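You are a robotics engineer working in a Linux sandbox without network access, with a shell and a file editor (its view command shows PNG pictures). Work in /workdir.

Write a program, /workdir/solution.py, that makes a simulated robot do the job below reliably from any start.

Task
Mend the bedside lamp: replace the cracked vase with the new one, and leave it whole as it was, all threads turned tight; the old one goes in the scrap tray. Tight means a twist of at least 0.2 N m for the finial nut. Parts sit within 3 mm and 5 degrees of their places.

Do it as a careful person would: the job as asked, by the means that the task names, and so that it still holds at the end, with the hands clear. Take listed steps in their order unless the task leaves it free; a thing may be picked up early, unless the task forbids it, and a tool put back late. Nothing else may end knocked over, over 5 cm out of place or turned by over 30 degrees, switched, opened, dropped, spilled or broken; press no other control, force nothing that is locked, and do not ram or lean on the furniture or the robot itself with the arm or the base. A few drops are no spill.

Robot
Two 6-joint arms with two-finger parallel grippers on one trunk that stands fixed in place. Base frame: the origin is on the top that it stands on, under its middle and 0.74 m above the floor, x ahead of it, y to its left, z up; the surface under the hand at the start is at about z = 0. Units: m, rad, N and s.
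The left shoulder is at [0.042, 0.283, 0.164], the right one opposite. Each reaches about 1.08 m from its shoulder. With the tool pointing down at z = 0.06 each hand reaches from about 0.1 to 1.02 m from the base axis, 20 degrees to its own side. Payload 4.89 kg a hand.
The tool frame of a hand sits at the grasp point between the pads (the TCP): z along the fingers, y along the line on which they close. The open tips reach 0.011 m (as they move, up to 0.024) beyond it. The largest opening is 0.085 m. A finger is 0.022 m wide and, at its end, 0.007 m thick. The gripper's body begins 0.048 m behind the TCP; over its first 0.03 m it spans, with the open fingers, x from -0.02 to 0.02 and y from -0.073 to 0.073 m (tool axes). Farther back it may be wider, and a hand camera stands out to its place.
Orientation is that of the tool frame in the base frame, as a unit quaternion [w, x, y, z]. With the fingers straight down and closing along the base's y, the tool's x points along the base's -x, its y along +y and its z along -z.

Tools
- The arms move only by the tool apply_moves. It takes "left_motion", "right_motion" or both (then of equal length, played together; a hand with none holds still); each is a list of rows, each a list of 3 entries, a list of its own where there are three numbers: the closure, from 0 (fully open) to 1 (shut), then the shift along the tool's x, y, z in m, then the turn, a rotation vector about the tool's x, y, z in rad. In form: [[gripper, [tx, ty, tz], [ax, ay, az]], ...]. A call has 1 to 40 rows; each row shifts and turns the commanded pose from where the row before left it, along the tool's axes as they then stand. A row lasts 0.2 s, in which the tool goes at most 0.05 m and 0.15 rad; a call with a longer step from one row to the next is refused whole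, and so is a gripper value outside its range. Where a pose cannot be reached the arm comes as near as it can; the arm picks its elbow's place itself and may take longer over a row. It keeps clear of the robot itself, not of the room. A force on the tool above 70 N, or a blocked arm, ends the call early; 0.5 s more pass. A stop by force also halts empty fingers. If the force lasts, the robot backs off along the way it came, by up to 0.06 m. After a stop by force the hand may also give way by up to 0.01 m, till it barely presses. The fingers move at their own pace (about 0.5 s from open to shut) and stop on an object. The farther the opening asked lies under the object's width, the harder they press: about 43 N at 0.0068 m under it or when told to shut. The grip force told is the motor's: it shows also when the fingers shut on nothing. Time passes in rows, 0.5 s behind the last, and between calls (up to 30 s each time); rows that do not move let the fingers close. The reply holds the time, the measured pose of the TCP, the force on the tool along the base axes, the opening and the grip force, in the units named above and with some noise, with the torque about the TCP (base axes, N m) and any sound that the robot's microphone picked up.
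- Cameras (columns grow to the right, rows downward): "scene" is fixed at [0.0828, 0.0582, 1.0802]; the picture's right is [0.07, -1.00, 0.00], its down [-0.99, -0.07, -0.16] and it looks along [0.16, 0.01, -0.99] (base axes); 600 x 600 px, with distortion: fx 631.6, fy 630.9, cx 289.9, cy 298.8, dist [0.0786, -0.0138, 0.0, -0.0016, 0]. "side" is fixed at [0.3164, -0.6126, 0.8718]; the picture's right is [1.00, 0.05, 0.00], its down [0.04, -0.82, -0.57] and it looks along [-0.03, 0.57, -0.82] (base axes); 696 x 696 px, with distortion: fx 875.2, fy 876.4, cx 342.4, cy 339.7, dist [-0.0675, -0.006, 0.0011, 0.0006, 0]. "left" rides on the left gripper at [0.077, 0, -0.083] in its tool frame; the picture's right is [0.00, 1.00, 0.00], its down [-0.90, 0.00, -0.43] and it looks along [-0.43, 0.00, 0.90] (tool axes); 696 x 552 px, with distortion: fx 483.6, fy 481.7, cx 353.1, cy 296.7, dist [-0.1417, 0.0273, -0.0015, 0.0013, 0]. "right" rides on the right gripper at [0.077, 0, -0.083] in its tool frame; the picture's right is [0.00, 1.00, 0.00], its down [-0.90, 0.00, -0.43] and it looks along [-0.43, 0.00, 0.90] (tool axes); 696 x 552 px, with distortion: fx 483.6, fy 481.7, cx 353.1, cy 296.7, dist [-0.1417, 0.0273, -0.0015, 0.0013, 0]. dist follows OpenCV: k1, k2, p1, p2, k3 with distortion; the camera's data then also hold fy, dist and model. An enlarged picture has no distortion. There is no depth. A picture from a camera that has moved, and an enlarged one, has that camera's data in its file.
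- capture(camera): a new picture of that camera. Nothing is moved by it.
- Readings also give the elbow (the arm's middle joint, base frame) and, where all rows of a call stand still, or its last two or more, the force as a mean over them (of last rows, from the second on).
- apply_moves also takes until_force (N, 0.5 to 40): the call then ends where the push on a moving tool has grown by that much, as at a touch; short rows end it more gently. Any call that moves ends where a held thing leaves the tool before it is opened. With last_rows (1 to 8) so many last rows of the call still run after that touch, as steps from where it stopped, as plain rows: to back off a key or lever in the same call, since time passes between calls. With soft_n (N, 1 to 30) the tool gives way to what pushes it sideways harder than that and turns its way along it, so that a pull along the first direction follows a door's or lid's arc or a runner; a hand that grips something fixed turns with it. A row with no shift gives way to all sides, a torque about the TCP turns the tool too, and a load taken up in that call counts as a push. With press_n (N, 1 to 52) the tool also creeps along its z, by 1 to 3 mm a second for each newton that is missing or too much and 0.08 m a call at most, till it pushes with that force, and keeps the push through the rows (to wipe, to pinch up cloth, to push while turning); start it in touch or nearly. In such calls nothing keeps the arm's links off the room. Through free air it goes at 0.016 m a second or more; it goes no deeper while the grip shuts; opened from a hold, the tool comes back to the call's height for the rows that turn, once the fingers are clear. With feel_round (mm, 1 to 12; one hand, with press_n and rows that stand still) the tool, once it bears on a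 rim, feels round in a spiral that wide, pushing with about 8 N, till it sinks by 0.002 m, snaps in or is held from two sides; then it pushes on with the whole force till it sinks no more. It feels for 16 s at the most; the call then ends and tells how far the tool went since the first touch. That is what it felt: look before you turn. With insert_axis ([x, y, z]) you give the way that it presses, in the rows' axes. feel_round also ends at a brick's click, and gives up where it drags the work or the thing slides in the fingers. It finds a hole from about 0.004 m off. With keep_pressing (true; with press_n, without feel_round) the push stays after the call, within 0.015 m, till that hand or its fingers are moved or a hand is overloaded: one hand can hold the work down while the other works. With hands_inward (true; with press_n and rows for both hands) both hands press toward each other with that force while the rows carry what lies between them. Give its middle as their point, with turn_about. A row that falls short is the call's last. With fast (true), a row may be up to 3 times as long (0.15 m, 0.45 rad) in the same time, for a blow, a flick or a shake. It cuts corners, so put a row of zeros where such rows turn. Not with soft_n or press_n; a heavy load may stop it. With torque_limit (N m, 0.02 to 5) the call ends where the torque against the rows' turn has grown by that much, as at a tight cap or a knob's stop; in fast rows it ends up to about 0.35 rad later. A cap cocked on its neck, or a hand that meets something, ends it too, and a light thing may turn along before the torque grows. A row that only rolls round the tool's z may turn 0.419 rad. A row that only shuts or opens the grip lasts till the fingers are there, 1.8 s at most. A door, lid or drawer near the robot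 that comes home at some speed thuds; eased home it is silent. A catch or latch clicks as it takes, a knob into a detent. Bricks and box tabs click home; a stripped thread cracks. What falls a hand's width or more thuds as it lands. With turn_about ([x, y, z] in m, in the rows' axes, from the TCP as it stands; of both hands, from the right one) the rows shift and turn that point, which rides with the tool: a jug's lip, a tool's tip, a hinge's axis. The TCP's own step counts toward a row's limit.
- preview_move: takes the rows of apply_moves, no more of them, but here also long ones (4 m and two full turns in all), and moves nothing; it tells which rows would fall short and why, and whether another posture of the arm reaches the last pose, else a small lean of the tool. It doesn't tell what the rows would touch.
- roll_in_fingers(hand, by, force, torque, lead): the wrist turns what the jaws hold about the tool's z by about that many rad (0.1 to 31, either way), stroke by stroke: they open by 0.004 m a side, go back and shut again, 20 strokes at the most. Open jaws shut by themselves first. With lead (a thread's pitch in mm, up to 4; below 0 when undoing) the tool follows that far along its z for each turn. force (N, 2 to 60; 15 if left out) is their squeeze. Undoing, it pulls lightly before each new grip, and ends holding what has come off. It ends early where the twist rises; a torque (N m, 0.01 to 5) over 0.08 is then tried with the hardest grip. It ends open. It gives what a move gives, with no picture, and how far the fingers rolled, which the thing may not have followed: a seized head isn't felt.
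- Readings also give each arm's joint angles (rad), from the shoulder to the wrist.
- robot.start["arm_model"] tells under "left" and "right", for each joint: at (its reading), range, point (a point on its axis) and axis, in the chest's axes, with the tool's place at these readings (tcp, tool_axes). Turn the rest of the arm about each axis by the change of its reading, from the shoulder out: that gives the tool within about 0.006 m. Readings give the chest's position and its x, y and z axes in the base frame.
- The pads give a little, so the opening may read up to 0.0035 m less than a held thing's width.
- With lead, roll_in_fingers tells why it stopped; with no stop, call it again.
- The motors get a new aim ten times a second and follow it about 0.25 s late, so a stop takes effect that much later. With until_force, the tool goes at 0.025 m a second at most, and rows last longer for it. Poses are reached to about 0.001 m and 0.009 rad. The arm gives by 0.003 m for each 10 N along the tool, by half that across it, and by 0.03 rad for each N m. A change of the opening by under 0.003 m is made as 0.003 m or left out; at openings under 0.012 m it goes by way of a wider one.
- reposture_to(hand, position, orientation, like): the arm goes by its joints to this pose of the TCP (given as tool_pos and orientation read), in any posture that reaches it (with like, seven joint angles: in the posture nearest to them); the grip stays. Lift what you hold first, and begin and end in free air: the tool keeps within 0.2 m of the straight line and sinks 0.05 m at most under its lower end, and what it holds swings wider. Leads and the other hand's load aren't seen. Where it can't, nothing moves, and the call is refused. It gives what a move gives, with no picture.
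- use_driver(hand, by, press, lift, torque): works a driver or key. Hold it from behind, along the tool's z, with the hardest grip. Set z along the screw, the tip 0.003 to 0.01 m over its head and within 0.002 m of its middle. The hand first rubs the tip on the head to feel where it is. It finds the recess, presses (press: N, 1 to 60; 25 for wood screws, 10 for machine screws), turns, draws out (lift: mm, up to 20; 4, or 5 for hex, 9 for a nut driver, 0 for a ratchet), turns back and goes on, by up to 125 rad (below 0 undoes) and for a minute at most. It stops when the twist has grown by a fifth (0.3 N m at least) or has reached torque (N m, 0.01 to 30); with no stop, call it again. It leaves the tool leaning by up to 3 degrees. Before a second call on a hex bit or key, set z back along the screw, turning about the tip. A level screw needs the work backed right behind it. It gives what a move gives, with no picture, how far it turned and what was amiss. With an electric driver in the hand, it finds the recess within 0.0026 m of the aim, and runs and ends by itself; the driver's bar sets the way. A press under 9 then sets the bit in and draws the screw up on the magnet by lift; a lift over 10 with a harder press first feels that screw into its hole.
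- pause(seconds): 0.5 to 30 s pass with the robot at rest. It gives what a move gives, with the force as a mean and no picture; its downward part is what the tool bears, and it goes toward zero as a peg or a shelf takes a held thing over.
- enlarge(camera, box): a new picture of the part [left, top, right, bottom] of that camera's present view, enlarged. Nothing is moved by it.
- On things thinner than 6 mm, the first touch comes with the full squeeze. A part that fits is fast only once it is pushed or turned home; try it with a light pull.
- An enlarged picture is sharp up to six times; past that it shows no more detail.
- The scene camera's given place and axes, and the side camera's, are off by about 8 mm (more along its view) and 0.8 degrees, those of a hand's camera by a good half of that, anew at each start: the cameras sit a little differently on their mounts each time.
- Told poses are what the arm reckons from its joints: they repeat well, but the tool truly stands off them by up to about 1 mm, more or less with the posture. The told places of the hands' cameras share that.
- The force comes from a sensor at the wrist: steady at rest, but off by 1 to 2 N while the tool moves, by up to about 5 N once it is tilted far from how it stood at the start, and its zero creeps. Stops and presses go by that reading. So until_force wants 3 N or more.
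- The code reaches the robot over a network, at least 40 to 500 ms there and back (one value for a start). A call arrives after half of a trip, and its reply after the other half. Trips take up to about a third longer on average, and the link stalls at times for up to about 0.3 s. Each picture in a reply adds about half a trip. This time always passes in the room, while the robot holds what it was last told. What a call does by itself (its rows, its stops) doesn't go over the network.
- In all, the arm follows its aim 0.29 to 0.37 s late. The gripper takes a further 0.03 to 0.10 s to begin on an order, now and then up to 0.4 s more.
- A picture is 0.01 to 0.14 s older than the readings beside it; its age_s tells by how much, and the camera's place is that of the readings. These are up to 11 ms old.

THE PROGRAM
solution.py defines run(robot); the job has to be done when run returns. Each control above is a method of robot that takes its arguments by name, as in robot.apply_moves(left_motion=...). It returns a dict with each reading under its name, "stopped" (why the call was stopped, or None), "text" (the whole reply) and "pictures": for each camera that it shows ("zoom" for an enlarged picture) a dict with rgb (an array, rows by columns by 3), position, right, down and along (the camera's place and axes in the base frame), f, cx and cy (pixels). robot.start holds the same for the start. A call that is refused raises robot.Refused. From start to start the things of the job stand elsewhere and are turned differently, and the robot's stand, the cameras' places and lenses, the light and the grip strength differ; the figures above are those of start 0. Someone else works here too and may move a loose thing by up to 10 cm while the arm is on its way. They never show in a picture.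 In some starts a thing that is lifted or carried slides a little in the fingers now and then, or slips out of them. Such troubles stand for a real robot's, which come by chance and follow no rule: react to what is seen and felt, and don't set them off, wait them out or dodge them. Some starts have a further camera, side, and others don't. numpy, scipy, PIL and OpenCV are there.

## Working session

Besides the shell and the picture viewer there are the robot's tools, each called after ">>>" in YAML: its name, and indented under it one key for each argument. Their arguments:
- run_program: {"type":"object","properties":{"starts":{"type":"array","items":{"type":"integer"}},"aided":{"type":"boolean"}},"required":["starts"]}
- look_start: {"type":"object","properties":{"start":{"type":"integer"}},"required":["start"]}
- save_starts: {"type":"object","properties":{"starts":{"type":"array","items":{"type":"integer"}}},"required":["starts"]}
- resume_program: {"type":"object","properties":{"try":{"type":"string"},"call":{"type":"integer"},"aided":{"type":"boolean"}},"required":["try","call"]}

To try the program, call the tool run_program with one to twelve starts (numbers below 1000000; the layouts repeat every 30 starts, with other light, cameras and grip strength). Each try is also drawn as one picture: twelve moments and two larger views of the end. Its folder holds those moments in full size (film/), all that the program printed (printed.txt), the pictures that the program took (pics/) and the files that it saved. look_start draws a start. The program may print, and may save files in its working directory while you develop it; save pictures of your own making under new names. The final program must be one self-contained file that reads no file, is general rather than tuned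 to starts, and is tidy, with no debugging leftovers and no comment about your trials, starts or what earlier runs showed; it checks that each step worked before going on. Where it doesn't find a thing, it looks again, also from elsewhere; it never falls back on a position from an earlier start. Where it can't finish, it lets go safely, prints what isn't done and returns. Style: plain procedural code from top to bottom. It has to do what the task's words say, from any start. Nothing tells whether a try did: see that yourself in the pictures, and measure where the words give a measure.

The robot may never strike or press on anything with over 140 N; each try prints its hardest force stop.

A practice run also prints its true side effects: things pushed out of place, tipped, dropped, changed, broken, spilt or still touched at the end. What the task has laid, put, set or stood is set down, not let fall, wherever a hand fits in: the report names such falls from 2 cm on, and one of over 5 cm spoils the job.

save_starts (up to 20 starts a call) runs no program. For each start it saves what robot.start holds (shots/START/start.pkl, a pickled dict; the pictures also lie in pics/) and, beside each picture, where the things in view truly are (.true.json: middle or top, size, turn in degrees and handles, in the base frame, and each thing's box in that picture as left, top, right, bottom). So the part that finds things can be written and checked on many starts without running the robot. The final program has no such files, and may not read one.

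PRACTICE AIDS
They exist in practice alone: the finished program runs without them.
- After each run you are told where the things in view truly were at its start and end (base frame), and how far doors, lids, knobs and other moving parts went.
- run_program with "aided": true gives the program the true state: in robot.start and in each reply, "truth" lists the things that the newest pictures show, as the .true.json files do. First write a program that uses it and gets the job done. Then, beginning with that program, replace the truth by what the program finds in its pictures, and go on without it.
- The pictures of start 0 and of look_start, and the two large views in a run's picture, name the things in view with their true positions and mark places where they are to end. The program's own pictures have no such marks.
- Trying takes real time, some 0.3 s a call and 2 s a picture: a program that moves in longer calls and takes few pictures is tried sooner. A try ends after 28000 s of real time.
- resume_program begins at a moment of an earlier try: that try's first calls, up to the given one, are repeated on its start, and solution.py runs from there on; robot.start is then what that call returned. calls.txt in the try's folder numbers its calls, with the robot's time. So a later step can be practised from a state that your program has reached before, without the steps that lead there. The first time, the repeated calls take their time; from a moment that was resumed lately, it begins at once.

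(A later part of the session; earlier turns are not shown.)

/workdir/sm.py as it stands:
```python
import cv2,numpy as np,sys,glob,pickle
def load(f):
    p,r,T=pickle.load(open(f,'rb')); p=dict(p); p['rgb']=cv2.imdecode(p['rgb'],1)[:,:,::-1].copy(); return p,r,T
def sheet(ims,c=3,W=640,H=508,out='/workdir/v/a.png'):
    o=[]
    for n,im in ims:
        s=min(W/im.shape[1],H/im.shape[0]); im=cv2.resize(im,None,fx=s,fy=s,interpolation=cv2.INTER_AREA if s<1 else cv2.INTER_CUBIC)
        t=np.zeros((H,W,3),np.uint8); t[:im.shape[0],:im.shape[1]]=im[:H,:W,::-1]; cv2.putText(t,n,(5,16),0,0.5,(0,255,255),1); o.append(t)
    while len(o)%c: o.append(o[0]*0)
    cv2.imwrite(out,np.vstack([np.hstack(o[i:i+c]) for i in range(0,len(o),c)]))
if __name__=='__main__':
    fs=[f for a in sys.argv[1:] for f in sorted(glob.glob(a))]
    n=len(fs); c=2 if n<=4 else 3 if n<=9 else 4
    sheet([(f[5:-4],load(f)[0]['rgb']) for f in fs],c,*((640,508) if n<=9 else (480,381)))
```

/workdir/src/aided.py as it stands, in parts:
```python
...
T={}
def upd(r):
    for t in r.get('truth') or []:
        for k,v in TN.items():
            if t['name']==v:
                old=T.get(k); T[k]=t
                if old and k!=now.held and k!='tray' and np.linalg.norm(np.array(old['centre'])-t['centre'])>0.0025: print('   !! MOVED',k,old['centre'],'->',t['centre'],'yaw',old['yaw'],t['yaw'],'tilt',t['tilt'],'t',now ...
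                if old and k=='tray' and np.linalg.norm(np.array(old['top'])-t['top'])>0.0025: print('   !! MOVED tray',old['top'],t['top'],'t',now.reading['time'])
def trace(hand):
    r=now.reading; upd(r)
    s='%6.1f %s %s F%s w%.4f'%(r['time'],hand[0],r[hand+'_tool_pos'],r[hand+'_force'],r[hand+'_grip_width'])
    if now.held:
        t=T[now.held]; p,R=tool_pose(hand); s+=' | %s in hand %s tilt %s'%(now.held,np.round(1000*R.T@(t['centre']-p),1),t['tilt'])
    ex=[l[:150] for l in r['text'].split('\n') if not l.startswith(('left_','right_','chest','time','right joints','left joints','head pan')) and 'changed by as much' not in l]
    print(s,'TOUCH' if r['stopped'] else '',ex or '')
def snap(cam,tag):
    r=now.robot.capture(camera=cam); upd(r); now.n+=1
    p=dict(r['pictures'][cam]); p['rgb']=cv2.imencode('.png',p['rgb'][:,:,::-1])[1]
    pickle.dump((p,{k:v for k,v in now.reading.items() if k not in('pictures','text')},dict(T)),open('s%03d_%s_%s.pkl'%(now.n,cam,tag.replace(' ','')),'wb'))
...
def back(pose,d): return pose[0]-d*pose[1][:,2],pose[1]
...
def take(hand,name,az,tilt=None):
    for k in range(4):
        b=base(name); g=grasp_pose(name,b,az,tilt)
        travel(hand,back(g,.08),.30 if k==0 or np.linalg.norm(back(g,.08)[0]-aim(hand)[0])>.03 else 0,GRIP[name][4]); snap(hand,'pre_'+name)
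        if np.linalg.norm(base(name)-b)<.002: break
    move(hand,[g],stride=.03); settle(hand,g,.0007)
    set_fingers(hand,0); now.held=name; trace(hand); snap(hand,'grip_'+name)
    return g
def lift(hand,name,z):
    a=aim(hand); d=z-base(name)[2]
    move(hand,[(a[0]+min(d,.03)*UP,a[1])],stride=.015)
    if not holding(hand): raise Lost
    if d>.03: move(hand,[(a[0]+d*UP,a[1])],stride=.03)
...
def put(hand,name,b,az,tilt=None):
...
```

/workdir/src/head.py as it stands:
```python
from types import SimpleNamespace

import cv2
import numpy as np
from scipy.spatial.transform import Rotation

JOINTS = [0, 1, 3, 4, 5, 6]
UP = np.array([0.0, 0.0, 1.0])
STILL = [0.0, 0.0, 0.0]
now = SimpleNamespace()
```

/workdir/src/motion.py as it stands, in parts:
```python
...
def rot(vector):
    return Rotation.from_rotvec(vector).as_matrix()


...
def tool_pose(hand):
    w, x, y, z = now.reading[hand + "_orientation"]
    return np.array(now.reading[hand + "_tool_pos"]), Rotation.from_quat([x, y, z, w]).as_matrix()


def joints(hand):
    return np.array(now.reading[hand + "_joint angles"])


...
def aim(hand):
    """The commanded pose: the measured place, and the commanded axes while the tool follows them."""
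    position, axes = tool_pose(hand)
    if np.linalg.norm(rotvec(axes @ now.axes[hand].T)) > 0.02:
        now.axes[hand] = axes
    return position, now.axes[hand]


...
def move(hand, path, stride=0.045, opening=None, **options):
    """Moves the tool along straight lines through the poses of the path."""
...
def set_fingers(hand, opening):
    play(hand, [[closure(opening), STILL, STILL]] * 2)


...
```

>>> resume_program:
  try: "runs/011_start1"
  call: 97
  aided: true

```text
start 1: the program ran to its end; ended at 169 s after 11 calls; force stops 0; side effects: old base is still touched; old cracked was dropped, not set down; picture: runs/012_start1/film.png
truly, at the start (base frame, m): new vase middle [0.284, 0.235, 0.043], turned -161.0 degrees; brass vase cap middle [0.325, 0.0, 0.116], turned -90.0 degrees; opal diffuser middle [0.325, 0.0, 0.158], turned -90.0 degrees; pleated bedside shade middle [0.325, 0.0, 0.161], turned -90.0 degrees; finial nut middle [0.325, 0.0, 0.224], turned -90.0 degrees; cracked vase middle [0.325, 0.0, 0.067], turned -90.0 degrees; old scrap top [0.386, -0.319, 0.004], turned -113.0 degrees; leaflet middle [0.534, 0.086, 0.133], turned -89.0 degrees
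truly, at the end (base frame, m): new vase middle [0.284, 0.235, 0.043], turned -161.0 degrees; brass vase cap middle [0.181, 0.06, 0.007], turned -90.0 degrees; opal diffuser middle [0.541, -0.219, 0.035], turned -75.0 degrees; pleated bedside shade middle [0.581, -0.5, 0.048], turned -90.0 degrees; finial nut middle [0.181, -0.101, 0.015], turned -98.0 degrees; cracked vase middle [0.326, -0.001, 0.067], turned -75.0 degrees; old scrap top [0.386, -0.319, 0.004], turned -113.0 degrees; weighted lamp foot middle [0.325, 0.0, 0.109], turned -91.0 degrees; leaflet middle [0.534, 0.086, 0.133], turned -89.0 degrees; scrap tray middle [0.386, -0.319, 0.015], turned -113.0 degrees
 161.1 r [0.3224, -0.0059, 0.1091] F[0.7, 0.5, -1.0] w0.0569 | old vase in hand [-6.2 -0.3  2.6] tilt 0  
 162.0 r [0.3227, -0.0055, 0.124] F[0.8, 1.0, -1.0] w0.0569 | old vase in hand [-6.6  0.2  2.8] tilt 0  
 162.9 r [0.3227, -0.0054, 0.1386] F[0.4, 0.6, -1.0] w0.0569 | old vase in hand [-6.2  0.2  3.2] tilt 0  
 163.8 r [0.3227, -0.0055, 0.1545] F[0.7, 0.4, -1.1] w0.0569 | old vase in hand [-6.3  0.2  3.2] tilt 0  
 164.7 r [0.3226, -0.0055, 0.1695] F[0.8, 0.6, -1.1] w0.0569 | old vase in hand [-6.3  0.1  3.2] tilt 0  
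 165.6 r [0.3227, -0.0053, 0.1849] F[0.4, 0.1, -1.7] w0.0569 | old vase in hand [-5.9  0.2  3.4] tilt 0  
 166.5 r [0.3227, -0.0053, 0.1996] F[1.0, 1.0, 0.1] w0.0569 | old vase in hand [ 1.6 -0.2 11.1] tilt 0  
 167.8 r [0.3231, -0.0054, 0.2054] F[1.3, 0.0, 1.4] w0.0096 | old vase in hand [ 82.7  -1.3 111.1] tilt 0 TOUCH ['stopped in row 1 (right hand): the held thing left the tool; the commanded pose is now the measured one']
 169.3 r [0.3231, -0.0054, 0.2054] F[2.0, 0.1, 0.9] w0.0096 | old vase in hand [ 82.6  -1.4 111.2] tilt 0
```

```bash
cd /workdir && tail -3 runs/012_start1/calls.txt; cat > src/y.py <<'E'
def job(h):
    n='old vase'; set_fingers(h,.085); move(h,[back(aim(h),.08)]); snap(h,'a'); snap('scene','a')
    now.L=np.r_[T[n]['centre'][:2],0]; now.home[h]=joints(h)
    take(h,n,1.2); lift(h,n,.232); b=np.array(T['tray']['top']); put(h,n,b,1.2); a=aim(h); move(h,[(a[0]+.1*UP,a[1])])
def run(robot):
    now.robot=robot; now.reading=robot.start; now.grip={'left':0.,'right':0.}; now.held=None; now.n=0; T.clear()
    now.axes={h:tool_pose(h)[1] for h in now.grip}; now.home={h:joints(h) for h in now.grip}; upd(robot.start); snap('right','a')
    job('right')
E
cat src/head.py src/motion.py src/aided.py src/y.py > solution.py
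```

```text
106 167.8 s apply_moves
107 169.3 s pause
108 169.4 s capture
```

>>> resume_program:
  try: "runs/012_start1"
  call: 107
  aided: true

```text
start 1: the program ran to its end; ended at 189 s after 19 calls; force stops 0; side effects: none; picture: runs/013_start1/film.png
truly, at the start (base frame, m): new vase middle [0.284, 0.235, 0.043], turned -161.0 degrees; brass vase cap middle [0.325, 0.0, 0.116], turned -90.0 degrees; opal diffuser middle [0.325, 0.0, 0.158], turned -90.0 degrees; pleated bedside shade middle [0.325, 0.0, 0.161], turned -90.0 degrees; finial nut middle [0.325, 0.0, 0.224], turned -90.0 degrees; cracked vase middle [0.325, 0.0, 0.067], turned -90.0 degrees; old scrap top [0.386, -0.319, 0.004], turned -113.0 degrees; leaflet middle [0.534, 0.086, 0.133], turned -89.0 degrees
truly, at the end (base frame, m): new vase middle [0.284, 0.235, 0.043], turned -161.0 degrees; brass vase cap middle [0.181, 0.06, 0.007], turned -90.0 degrees; opal diffuser middle [0.541, -0.219, 0.035], turned -75.0 degrees; pleated bedside shade middle [0.581, -0.5, 0.048], turned -90.0 degrees; finial nut middle [0.181, -0.101, 0.015], turned -98.0 degrees; cracked vase middle [0.386, -0.319, 0.047], turned -76.0 degrees; old scrap top [0.386, -0.319, 0.004], turned -113.0 degrees; scrap tray middle [0.386, -0.319, 0.015], turned -113.0 degrees; weighted lamp foot middle [0.325, 0.0, 0.109], turned -91.0 degrees
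 170.9 r [0.3229, -0.0056, 0.2054] F[0.7, 0.8, 0.6] w0.0848  
 172.1 r [0.3044, -0.0521, 0.2673] F[1.2, 1.2, 0.7] w0.0848  
 174.2 r [0.3055, -0.0542, 0.1271] F[0.7, 1.1, 0.7] w0.0848  
 175.6 r [0.3235, -0.0071, 0.0639] F[0.3, 0.7, 1.2] w0.0848  
 177.2 r [0.3233, -0.0066, 0.0642] F[0.4, 0.7, 0.7] w0.0540  
 177.2 r [0.3233, -0.0066, 0.0642] F[0.4, 0.7, 0.7] w0.0540 | old vase in hand [-6.6 -0.5  1.7] tilt 0  
 178.4 r [0.3234, -0.0066, 0.094] F[-2.1, 2.0, -2.3] w0.0540 | old vase in hand [-6.1 -0.4  2.3] tilt 0  
 180.3 r [0.3238, -0.0069, 0.2724] F[0.6, 0.8, -1.2] w0.0540 | old vase in hand [-5.9  0.1  2.7] tilt 0  
 183.8 r [0.3829, -0.3243, 0.0549] F[0.9, 1.1, -0.4] w0.0540 | old vase in hand [-5.8 -0.   1.9] tilt 0  
 185.4 r [0.3841, -0.3247, 0.0442] F[0.4, 1.1, 1.9] w0.0540 | old vase in hand [-6.4  0.3  1.6] tilt 0 TOUCH 
 186.7 r [0.3841, -0.3247, 0.0442] F[0.3, 1.1, 1.1] w0.0852 | old vase in hand [-6.4  0.3  1.6] tilt 0  
 187.8 r [0.365, -0.371, 0.1065] F[0.7, 1.2, 0.7] w0.0852  
 189.2 r [0.365, -0.3716, 0.2062] F[0.8, 1.1, 0.5] w0.0852
```

```bash
cd /workdir && python3 sm.py 'runs/011_start2/s00[134578]*' 'runs/011_start6/s00[13]*' 'runs/011_start5/s04[0126]*'; python3 - <<'E'
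import pickle,numpy as np
st=pickle.load(open('/workdir/shots/0/start.pkl','rb'))
print({k:v for k,v in st['pictures']['right'].items() if k!='rgb'})
for h in('right','left'): print(st['arm_model'][h])
E
grep -A0 "pleated\|finial nut" runs/011_start3/printed.txt | tail -4 | cut -c1-260
```

```text
{'position': array([ 0.3012, -0.0889,  0.5206]), 'right': array([7.0e-04, 1.0e+00, 1.8e-03]), 'down': array([ 0.9019, -0.0015,  0.4321]), 'along': array([ 0.4321,  0.0013, -0.9019]), 'f': 483.6, 'cx': 353.1, 'cy': 296.7, 'fy': 481.7, 'dist': array([-0.1417,  0.0273, -0.0015,  0.0013,  0.    ]), 'model': 'radial', 'age_s': 0.129}
{'at': [0.50876, -0.09896, 0.0, 1.43082, 1.33273, 1.57062, 0.50911], 'range': [[-2.96706, 2.96706], [-1.65806, 1.95477], [0.0, 0.0], [0.03491, 2.86234], [-1.15192, 4.76475], [-2.96706, 2.96706], [-3.05433, 3.05433]], 'point': [[0.06, -0.42, 0.0], [-0.0072, -0.2995, 0.0], [-0.0072, -0.2995, 0.0], [0.0199, -0.4343, 0.423], [0.3526, -0.2488, 0.5157], [0.2907, -0.1379, 0.5157], [0.3781, -0.0891, 0.4158]], 'axis': [[0.0, 0.0, 1.0], [-0.4871, 0.8733, 0.0], [0.0, 0.0, 0.0], [-0.4871, 0.8733, 0.0], [0.4871, -0.8733, 0.0], [-0.8733, -0.4871, -0.0009], [0.0007, 0.0005, -1.0]], 'slides': [False, False, False, False, False, False, False], 'tcp': [0.3782, -0.0891, 0.2738], 'tool_axes': [[-1.0, 0.0003, -0.0007], [0.0003, 1.0, 0.0005], [0.0007, 0.0005, -1.0]]}
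{'at': [0.13299, -0.21677, 0.00017, 1.39801, 1.18368, 1.57219, 0.13614], 'range': [[-2.96706, 2.96706], [-1.65806, 1.95477], [0.0, 0.0], [0.03491, 2.86234], [-1.15192, 4.76475], [-2.96706, 2.96706], [-3.05433, 3.05433]], 'point': [[0.06, 0.42, 0.0], [0.0417, 0.2832, 0.0], [0.0417, 0.2832, 0.0], [-0.0315, 0.4252, 0.4151], [0.3279, 0.3771, 0.564], [0.3111, 0.2512, 0.564], [0.4104, 0.238, 0.4642]], 'axis': [[0.0, 0.0, -1.0], [0.1327, 0.9912, 0.0], [0.0, 0.0, 0.0], [0.1327, 0.9912, 0.0], [-0.1327, -0.9912, 0.0], [0.9912, -0.1327, 0.0024], [-0.0026, -0.001, 1.0]], 'slides': [False, False, False, False, False, False, False], 'tcp': [0.4108, 0.2382, 0.3222], 'tool_axes': [[-1.0, -0.0031, -0.0026], [-0.0031, 1.0, 0.001], [0.0026, 0.001, -1.0]]}
--
{'name': 'finial nut', 'centre': [0.275, 0.1, 0.224], 'size': [0.027, 0.027, 0.03], 'yaw': -134.0, 'tilt': 0, 'foot_top_z': [0.209, 0.239]} -90.0 -90.0 [0.02, 0.02, 0.05]
--
{'name': 'finial nut', 'centre': [0.275, 0.1, 0.224], 'size': [0.027, 0.027, 0.03], 'yaw': 77.0, 'tilt': 0, 'foot_top_z': [0.209, 0.239]} -90.0 -90.0 [-0.11, 0.05, -0.19]
```

View /workdir/v/a.png

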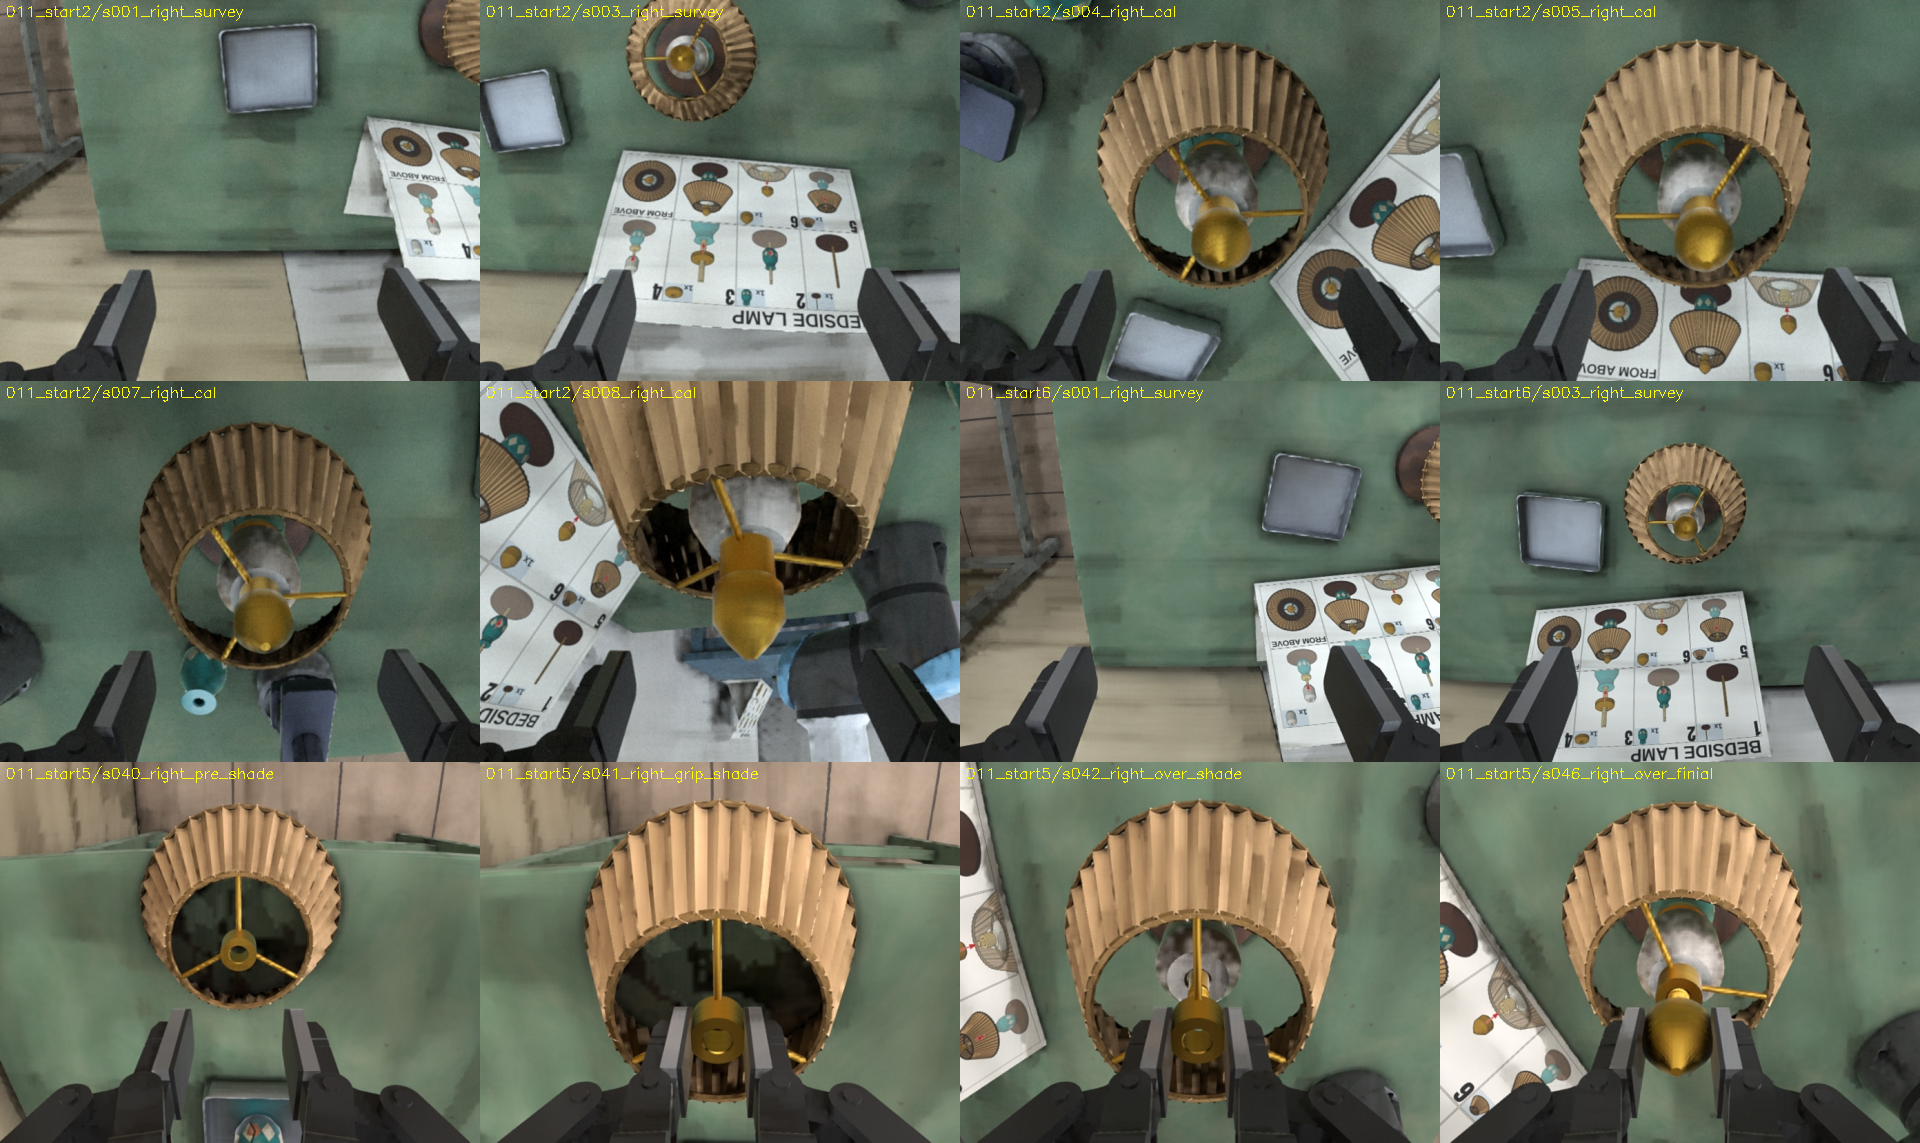

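```bash
cd /workdir && cat > src/see.py <<'E'


# ---------------------------------------------------------------- pictures

def as_view(picture, hand):
    """A picture as colour ratios against the table's green, which shadows and the camera's cast leave alone."""
    logs = np.log(cv2.GaussianBlur(picture["rgb"].astype(np.float32), (0, 0), 0.8) + 6)
    colour = np.dstack([logs[..., 0] - logs[..., 1], logs[..., 2] - logs[..., 1], logs[..., 1]])
    red, blue = colour[::4, ::4, 0], colour[::4, ::4, 1]
    table = now.table.get(hand, TABLE)
    for radius in (0.2, 0.1, 0.07) if hand not in now.table else (0.07, 0.07):
        near = np.hypot(red - table[0], blue - table[1]) < radius
        if near.mean() > 0.05:
            table = np.array([np.median(red[near]), np.median(blue[near])])
    now.table.setdefault(hand, table)
    colour[..., :2] -= table
    lens = np.array([[picture["f"], 0, picture["cx"]], [0, picture["fy"], picture["cy"]], [0, 0, 1]])
    axes = Rotation.from_matrix(np.c_[picture["right"], picture["down"], picture["along"]]).as_matrix()
    return SimpleNamespace(colour=colour, lens=lens, dist=picture["dist"], hand=hand, told=(picture["position"], axes),
                           fingers=finger_pieces(hand))


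def camera_pose(view):
    position, axes = view.told
    mount = now.mount[view.hand]
    return position + axes @ mount[:3], axes @ rot(mount[3:])


def rays(view, points):
    """Points as the camera's undistorted image coordinates."""
    position, axes = camera_pose(view)
    local = (points - position) @ axes
    return local[..., :2] / np.maximum(local[..., 2:], 0.005)


def pixels(view, points):
    flat = np.clip(rays(view, points), -1.3, 1.3)
    x, y = flat[..., 0], flat[..., 1]
    k1, k2, p1, p2, k3 = view.dist
    r2 = x * x + y * y
    scale = 1 + r2 * (k1 + r2 * (k2 + r2 * k3))
    u = x * scale + 2 * p1 * x * y + p2 * (r2 + 2 * x * x)
    v = y * scale + p1 * (r2 + 2 * y * y) + 2 * p2 * x * y
    return view.lens[0, 0] * u + view.lens[0, 2], view.lens[1, 1] * v + view.lens[1, 2]


def colours(view, points, covers=()):
    """The colours at a two-dimensional array of points, and which of the points the camera has in sight."""
    u, v = pixels(view, points)
    height, width = view.colour.shape[:2]
    shown = (u > 1) & (u < width - 2) & (v > 1) & (v < height - 2) & ~covered(view, points, [*view.fingers, *covers])
    return cv2.remap(view.colour, u.astype(np.float32), v.astype(np.float32), cv2.INTER_LINEAR), shown


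def covered(view, points, pieces, margin=0.0):
    """Which points lie within the outline of one of the convex pieces."""
    flat = rays(view, points)
    result = np.zeros(flat.shape[:-1], bool)
    for piece in pieces:
        hull = cv2.convexHull(rays(view, piece).astype(np.float32))[:, 0]
        near = ((flat > hull.min(0)) & (flat < hull.max(0))).all(-1) & ~result
        sides = np.roll(hull, -1, 0) - hull
        inward = np.c_[-sides[:, 1], sides[:, 0]] / (np.linalg.norm(sides, axis=1, keepdims=True) + 1e-9)
        result[near] = (flat[near] @ inward.T - (inward * hull).sum(1) > margin).all(-1)
    return result


def ramp(value, low, high):
    return np.clip((value - low) / (high - low), 0, 1)


def likeness(colour, kind):
    """How much colours look like a material, from 0 to 1."""
    red, blue = colour[..., 0], colour[..., 1]
    if kind == "table":
        return ramp(np.hypot(red, blue), 0.17, 0.09)
    if kind == "teal":
        return ramp(blue - red, 0.15, 0.35)
    if kind == "brass":
        return ramp(red - blue, 0.45, 0.75) * ramp(blue, -0.1, -0.3)
    if kind == "tan":
        return ramp(red, 0.3, 0.42) * ramp(red - blue, 0.3, 0.45)
    return ramp(red + blue, 0.15, 0.3) * ramp(np.abs(red - blue), 0.45, 0.3)


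# ---------------------------------------------------------------- shapes and outlines

def lathe(*profile):
    """A convex piece turned from (radius, height) pairs in mm."""
    angles = np.linspace(0, 2 * np.pi, 48, endpoint=False)
    return np.vstack([np.c_[r * np.cos(angles), r * np.sin(angles), np.full(48, h)] for r, h in profile]) / 1000


def box(xs, ys, zs):
    return np.array([(x, y, z) for x in xs for y in ys for z in zs])


def placed(pieces, pose):
    return [piece @ pose[1].T + pose[0] for piece in pieces]


def finger_pieces(hand):
    half = now.reading[hand + "_grip_width"] / 2
    tip = 0.0255 - 8 * half * half
    pieces = [box((-0.0125, 0.0125), (side * (half - 0.001), side * (half + 0.012)), (tip - 0.04, tip)) for side in (-1, 1)]
    pieces += [np.vstack([box((-0.015, 0.015), (side * (half + 0.003), side * (half + 0.025)), [tip - 0.035]),
                          box((-0.02, 0.02), (side * 0.01, side * 0.075), [-0.05])]) for side in (-1, 1)]
    return placed(pieces, tool_pose(hand))


def outline(view, pieces, spacing):
    """Points along the outline of the convex pieces as this camera sees them, with their outward normals."""
    eye = camera_pose(view)[0]
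    points, normals = [], []
    for k, piece in enumerate(pieces):
        corners = piece[cv2.convexHull(rays(view, piece).astype(np.float32), returnPoints=False)[:, 0]]
        sides = np.roll(corners, -1, 0) - corners
        lengths = np.linalg.norm(np.cross(sides, unit(corners - eye)), axis=1) + 1e-9
        ends = np.cumsum(lengths)
        places = np.arange(spacing / 2, ends[-1], spacing)
        side = np.searchsorted(ends, places)
        own = corners[side] + sides[side] * (1 - (ends[side] - places) / lengths[side])[:, None]
        outward = unit(np.cross(sides[side], own - eye))
        free = ~covered(view, own + 0.0005 * outward, pieces[:k] + pieces[k + 1:])
        points.append(own[free])
        normals.append(outward[free])
    return np.vstack(points), np.vstack(normals)


def edges(view, points, normals, reach, covers):
    """How far out along each normal the picture's edge lies, and how much to trust that."""
    reach = np.maximum(reach, 0.010 * np.linalg.norm(points - camera_pose(view)[0], axis=1))
    offsets = np.linspace(-1.25, 1.25, 41)
    colour, shown = colours(view, points[:, None] + (normals * reach[:, None])[:, None] * offsets[:, None], covers)
    sums = np.cumsum(np.dstack([colour * [1, 1, 0.2], likeness(colour, "table"), shown]), axis=1)
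    means = (sums[:, 4:] - sums[:, :-4]) / 4
    inside, outside = means[:, :-5], means[:, 5:]
    step = np.linalg.norm((outside - inside)[..., :3], axis=2) * (np.minimum(inside, outside)[..., 4] > 0.9)
    rating = np.sqrt(step) * (1.5 + outside[..., 3] - inside[..., 3])
    middles = offsets[5:-4]
    rows = np.arange(len(points))
    best = np.argmax(rating * (1 - 0.4 * middles ** 2), axis=1)
    around = np.clip(best[:, None] + np.arange(-3, 4), 0, len(middles) - 1)
    best = np.clip(around[rows, np.argmax(step[rows[:, None], around], axis=1)], 1, len(middles) - 2)
    before, peak, after = (step[rows, best + k] for k in (-1, 0, 1))
    shift = np.clip((after - before) / (2 * np.maximum(2 * peak - before - after, 1e-6)), -1, 1)
    return (middles[best] + shift * 0.0625) * reach, ramp(peak, 0.06, 0.2) * shown[:, 16:25].all(1)


def fit(pieces, pose, views, spread, reaches, calibrate=False, covers=()):
    """Shifts and turns a shape till its outline lies on the pictures' edges.

    The spread tells how free each of its six motions is. With calibrate, the camera's mount is solved for as well.
    Gives the pose and the share of the visible outline that found its edge."""
    spread = np.r_[spread, [0.006 * calibrate] * 3, [0.012 * calibrate] * 3] + 1e-7
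    moved = np.zeros(12)
    spacing = np.ptp(np.vstack(pieces), axis=0).max() / 40
    for reach in reaches:
        jacobian, gaps, trust, sighted = [], [], [], 0
        for view in views:
            eye, axes = camera_pose(view)
            points, normals = outline(view, placed(pieces, pose), spacing)
            gap, weight = edges(view, points, normals, reach, covers)
            sighted += colours(view, points[None], covers)[1].sum()
            jacobian.append(np.c_[normals, np.cross(points - pose[0], normals),
                                  -normals @ axes, -np.cross(points - eye, normals) @ axes])
            gaps.append(gap)
            trust.append(weight)
        jacobian, gaps, trust = np.vstack(jacobian) * spread, np.concatenate(gaps), np.concatenate(trust)
        step = np.zeros(12)
        for scale in reach * np.array([1.0, 0.7, 0.5, 0.35, 0.25, 0.25]):
            weights = trust / (1 + ((gaps - jacobian @ step) / scale) ** 2) ** 2 / (3 * scale) ** 2
            step = np.linalg.solve(jacobian.T * weights @ jacobian + np.eye(12), jacobian.T @ (weights * gaps) - moved)
        match = (trust * (np.abs(gaps - jacobian @ step) < 0.6 * reach)).sum() / max(sighted, 40)
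        moved += step
        step *= spread
        pose = pose[0] + step[:3], rot(step[3:6]) @ pose[1]
        if calibrate:
            now.mount[views[0].hand] += step[6:]
    return pose, match
E
cat > dev.py <<'E'
import pickle,glob,sys,cv2,numpy as np
from sm import load,sheet
exec(open('src/head.py').read()+open('src/motion.py').read())
def unit(v): return v/np.linalg.norm(v,axis=-1,keepdims=True)
TABLE=np.array([-.25,-.2])
exec(open('src/see.py').read())
def reset(): now.table={}; now.mount={'right':np.zeros(6),'left':np.zeros(6)}
def V(f):
    p,r,T=load(f); now.reading=r; v=as_view(p,'right'); v.rgb=p['rgb']; v.T=T; v.f=f; v.tool=tool_pose('right'); return v
def draw(v,pieces,pose,reach=None,z=1,crop=False,sp=None):
    im=cv2.resize(v.rgb,None,fx=z,fy=z,interpolation=cv2.INTER_CUBIC)
    P,N=outline(v,placed(pieces,pose),sp or np.ptp(np.vstack(pieces),axis=0).max()/40)
    def dots(P,c):
        for a,b in zip(*pixels(v,P)): cv2.circle(im,(int(((a+.5)*z-.5)*16),int(((b+.5)*z-.5)*16)),16,c,-1,cv2.LINE_AA,4)
    dots(P,(255,0,0))
    for f in v.fingers:
        dots(outline(v,[f],.002)[0],(0,0,255))
    if reach:
        g,w=edges(v,P,N,reach,()); dots((P+N*g[:,None])[w>.3],(0,255,255))
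    if crop:
        u,w=pixels(v,P); x0,x1,y0,y1=[int(max(0,a*z)) for a in (u.min()-20,u.max()+20,w.min()-20,w.max()+20)]; im=im[y0:y1,x0:x1]
    return im
I=np.eye(3)
E
cat > t1.py <<'E'
from dev import *
SH=[lathe((87,113),(47,209))]; FI=[lathe((11,209),(13.5,215),(13.5,224),(8,234),(1,239))]
ims=[]
for s in range(1,13):
    reset(); vs=[V(f) for f in sorted(glob.glob(f'runs/011_start{s}/s*_cal.pkl'))]
    L=np.r_[vs[0].T['finial']['centre'][:2],0]
    pose,m=fit(SH,(L+[.003,.003,0],I),vs[:4],[.02,.02,0,0,0,0],[.012,.008,.005,.003,.002,.002],True)
    print(s,np.round(now.table['right'],2),np.round((pose[0]-L)*1000,1),round(m,2),np.round(now.mount['right']*1000,1))
    if s in(2,7): ims+=[(v.f,draw(v,SH,pose,.002,2)) for v in (vs[1],vs[4])]
sheet(ims,2,900,714)
E
python3 t1.py
```

```text
1 [-0.21 -0.13] [-0.2  0.6 -0. ] 0.59 [-2.8 -3.4 -2.9  3.6 -1.9  0.1]
2 [-0.19 -0.15] [ 0.4  0.5 -0. ] 0.55 [-6.7 -2.4 -2.4  2.9 -5.9 -0.6]
3 [-0.18 -0.17] [-0.8  0.6  0. ] 0.62 [ 2.  -0.1  1.9  0.5  2.   0.7]
4 [-0.18 -0.19] [-0.3 -0.1 -0. ] 0.56 [-2.   0.9 -9.4  4.4 -0.1  0. ]
5 [-0.13 -0.18] [-0.3 -0.1 -0. ] 0.57 [ 1.8 -0.6 -4.6  2.2  1.7  0.2]
6 [-0.19 -0.15] [-0.4 -0.  -0. ] 0.59 [-1.9 -0.2 -0.3  0.6 -1.4 -0.2]
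7 [-0.16 -0.16] [-0.4  0.3 -0. ] 0.62 [-1.4  1.  -2.1  0.3 -3.9 -0.9]
8 [-0.18 -0.14] [ 0.2  0.1 -0. ] 0.45 [ 5.9  5.1  0.3 -3.2  3.2 -0.5]
9 [-0.18 -0.16] [-0.2  0.1 -0. ] 0.47 [ 2.4  1.5 -8.6  3.2  2.3  0.3]
10 [-0.16 -0.16] [-0.2  0.5 -0. ] 0.52 [ 4.7  1.8 -8.3  3.1  4.6  0.3]
11 [-0.19 -0.14] [ 0.4 -0.2 -0. ] 0.6 [-2.5 -2.4 -1.7  4.1 -1.4  0.5]
12 [-0.21 -0.15] [-0.  -0.4 -0. ] 0.55 [ 3.   7.8  1.1 -5.5  2.7  0.5]
```

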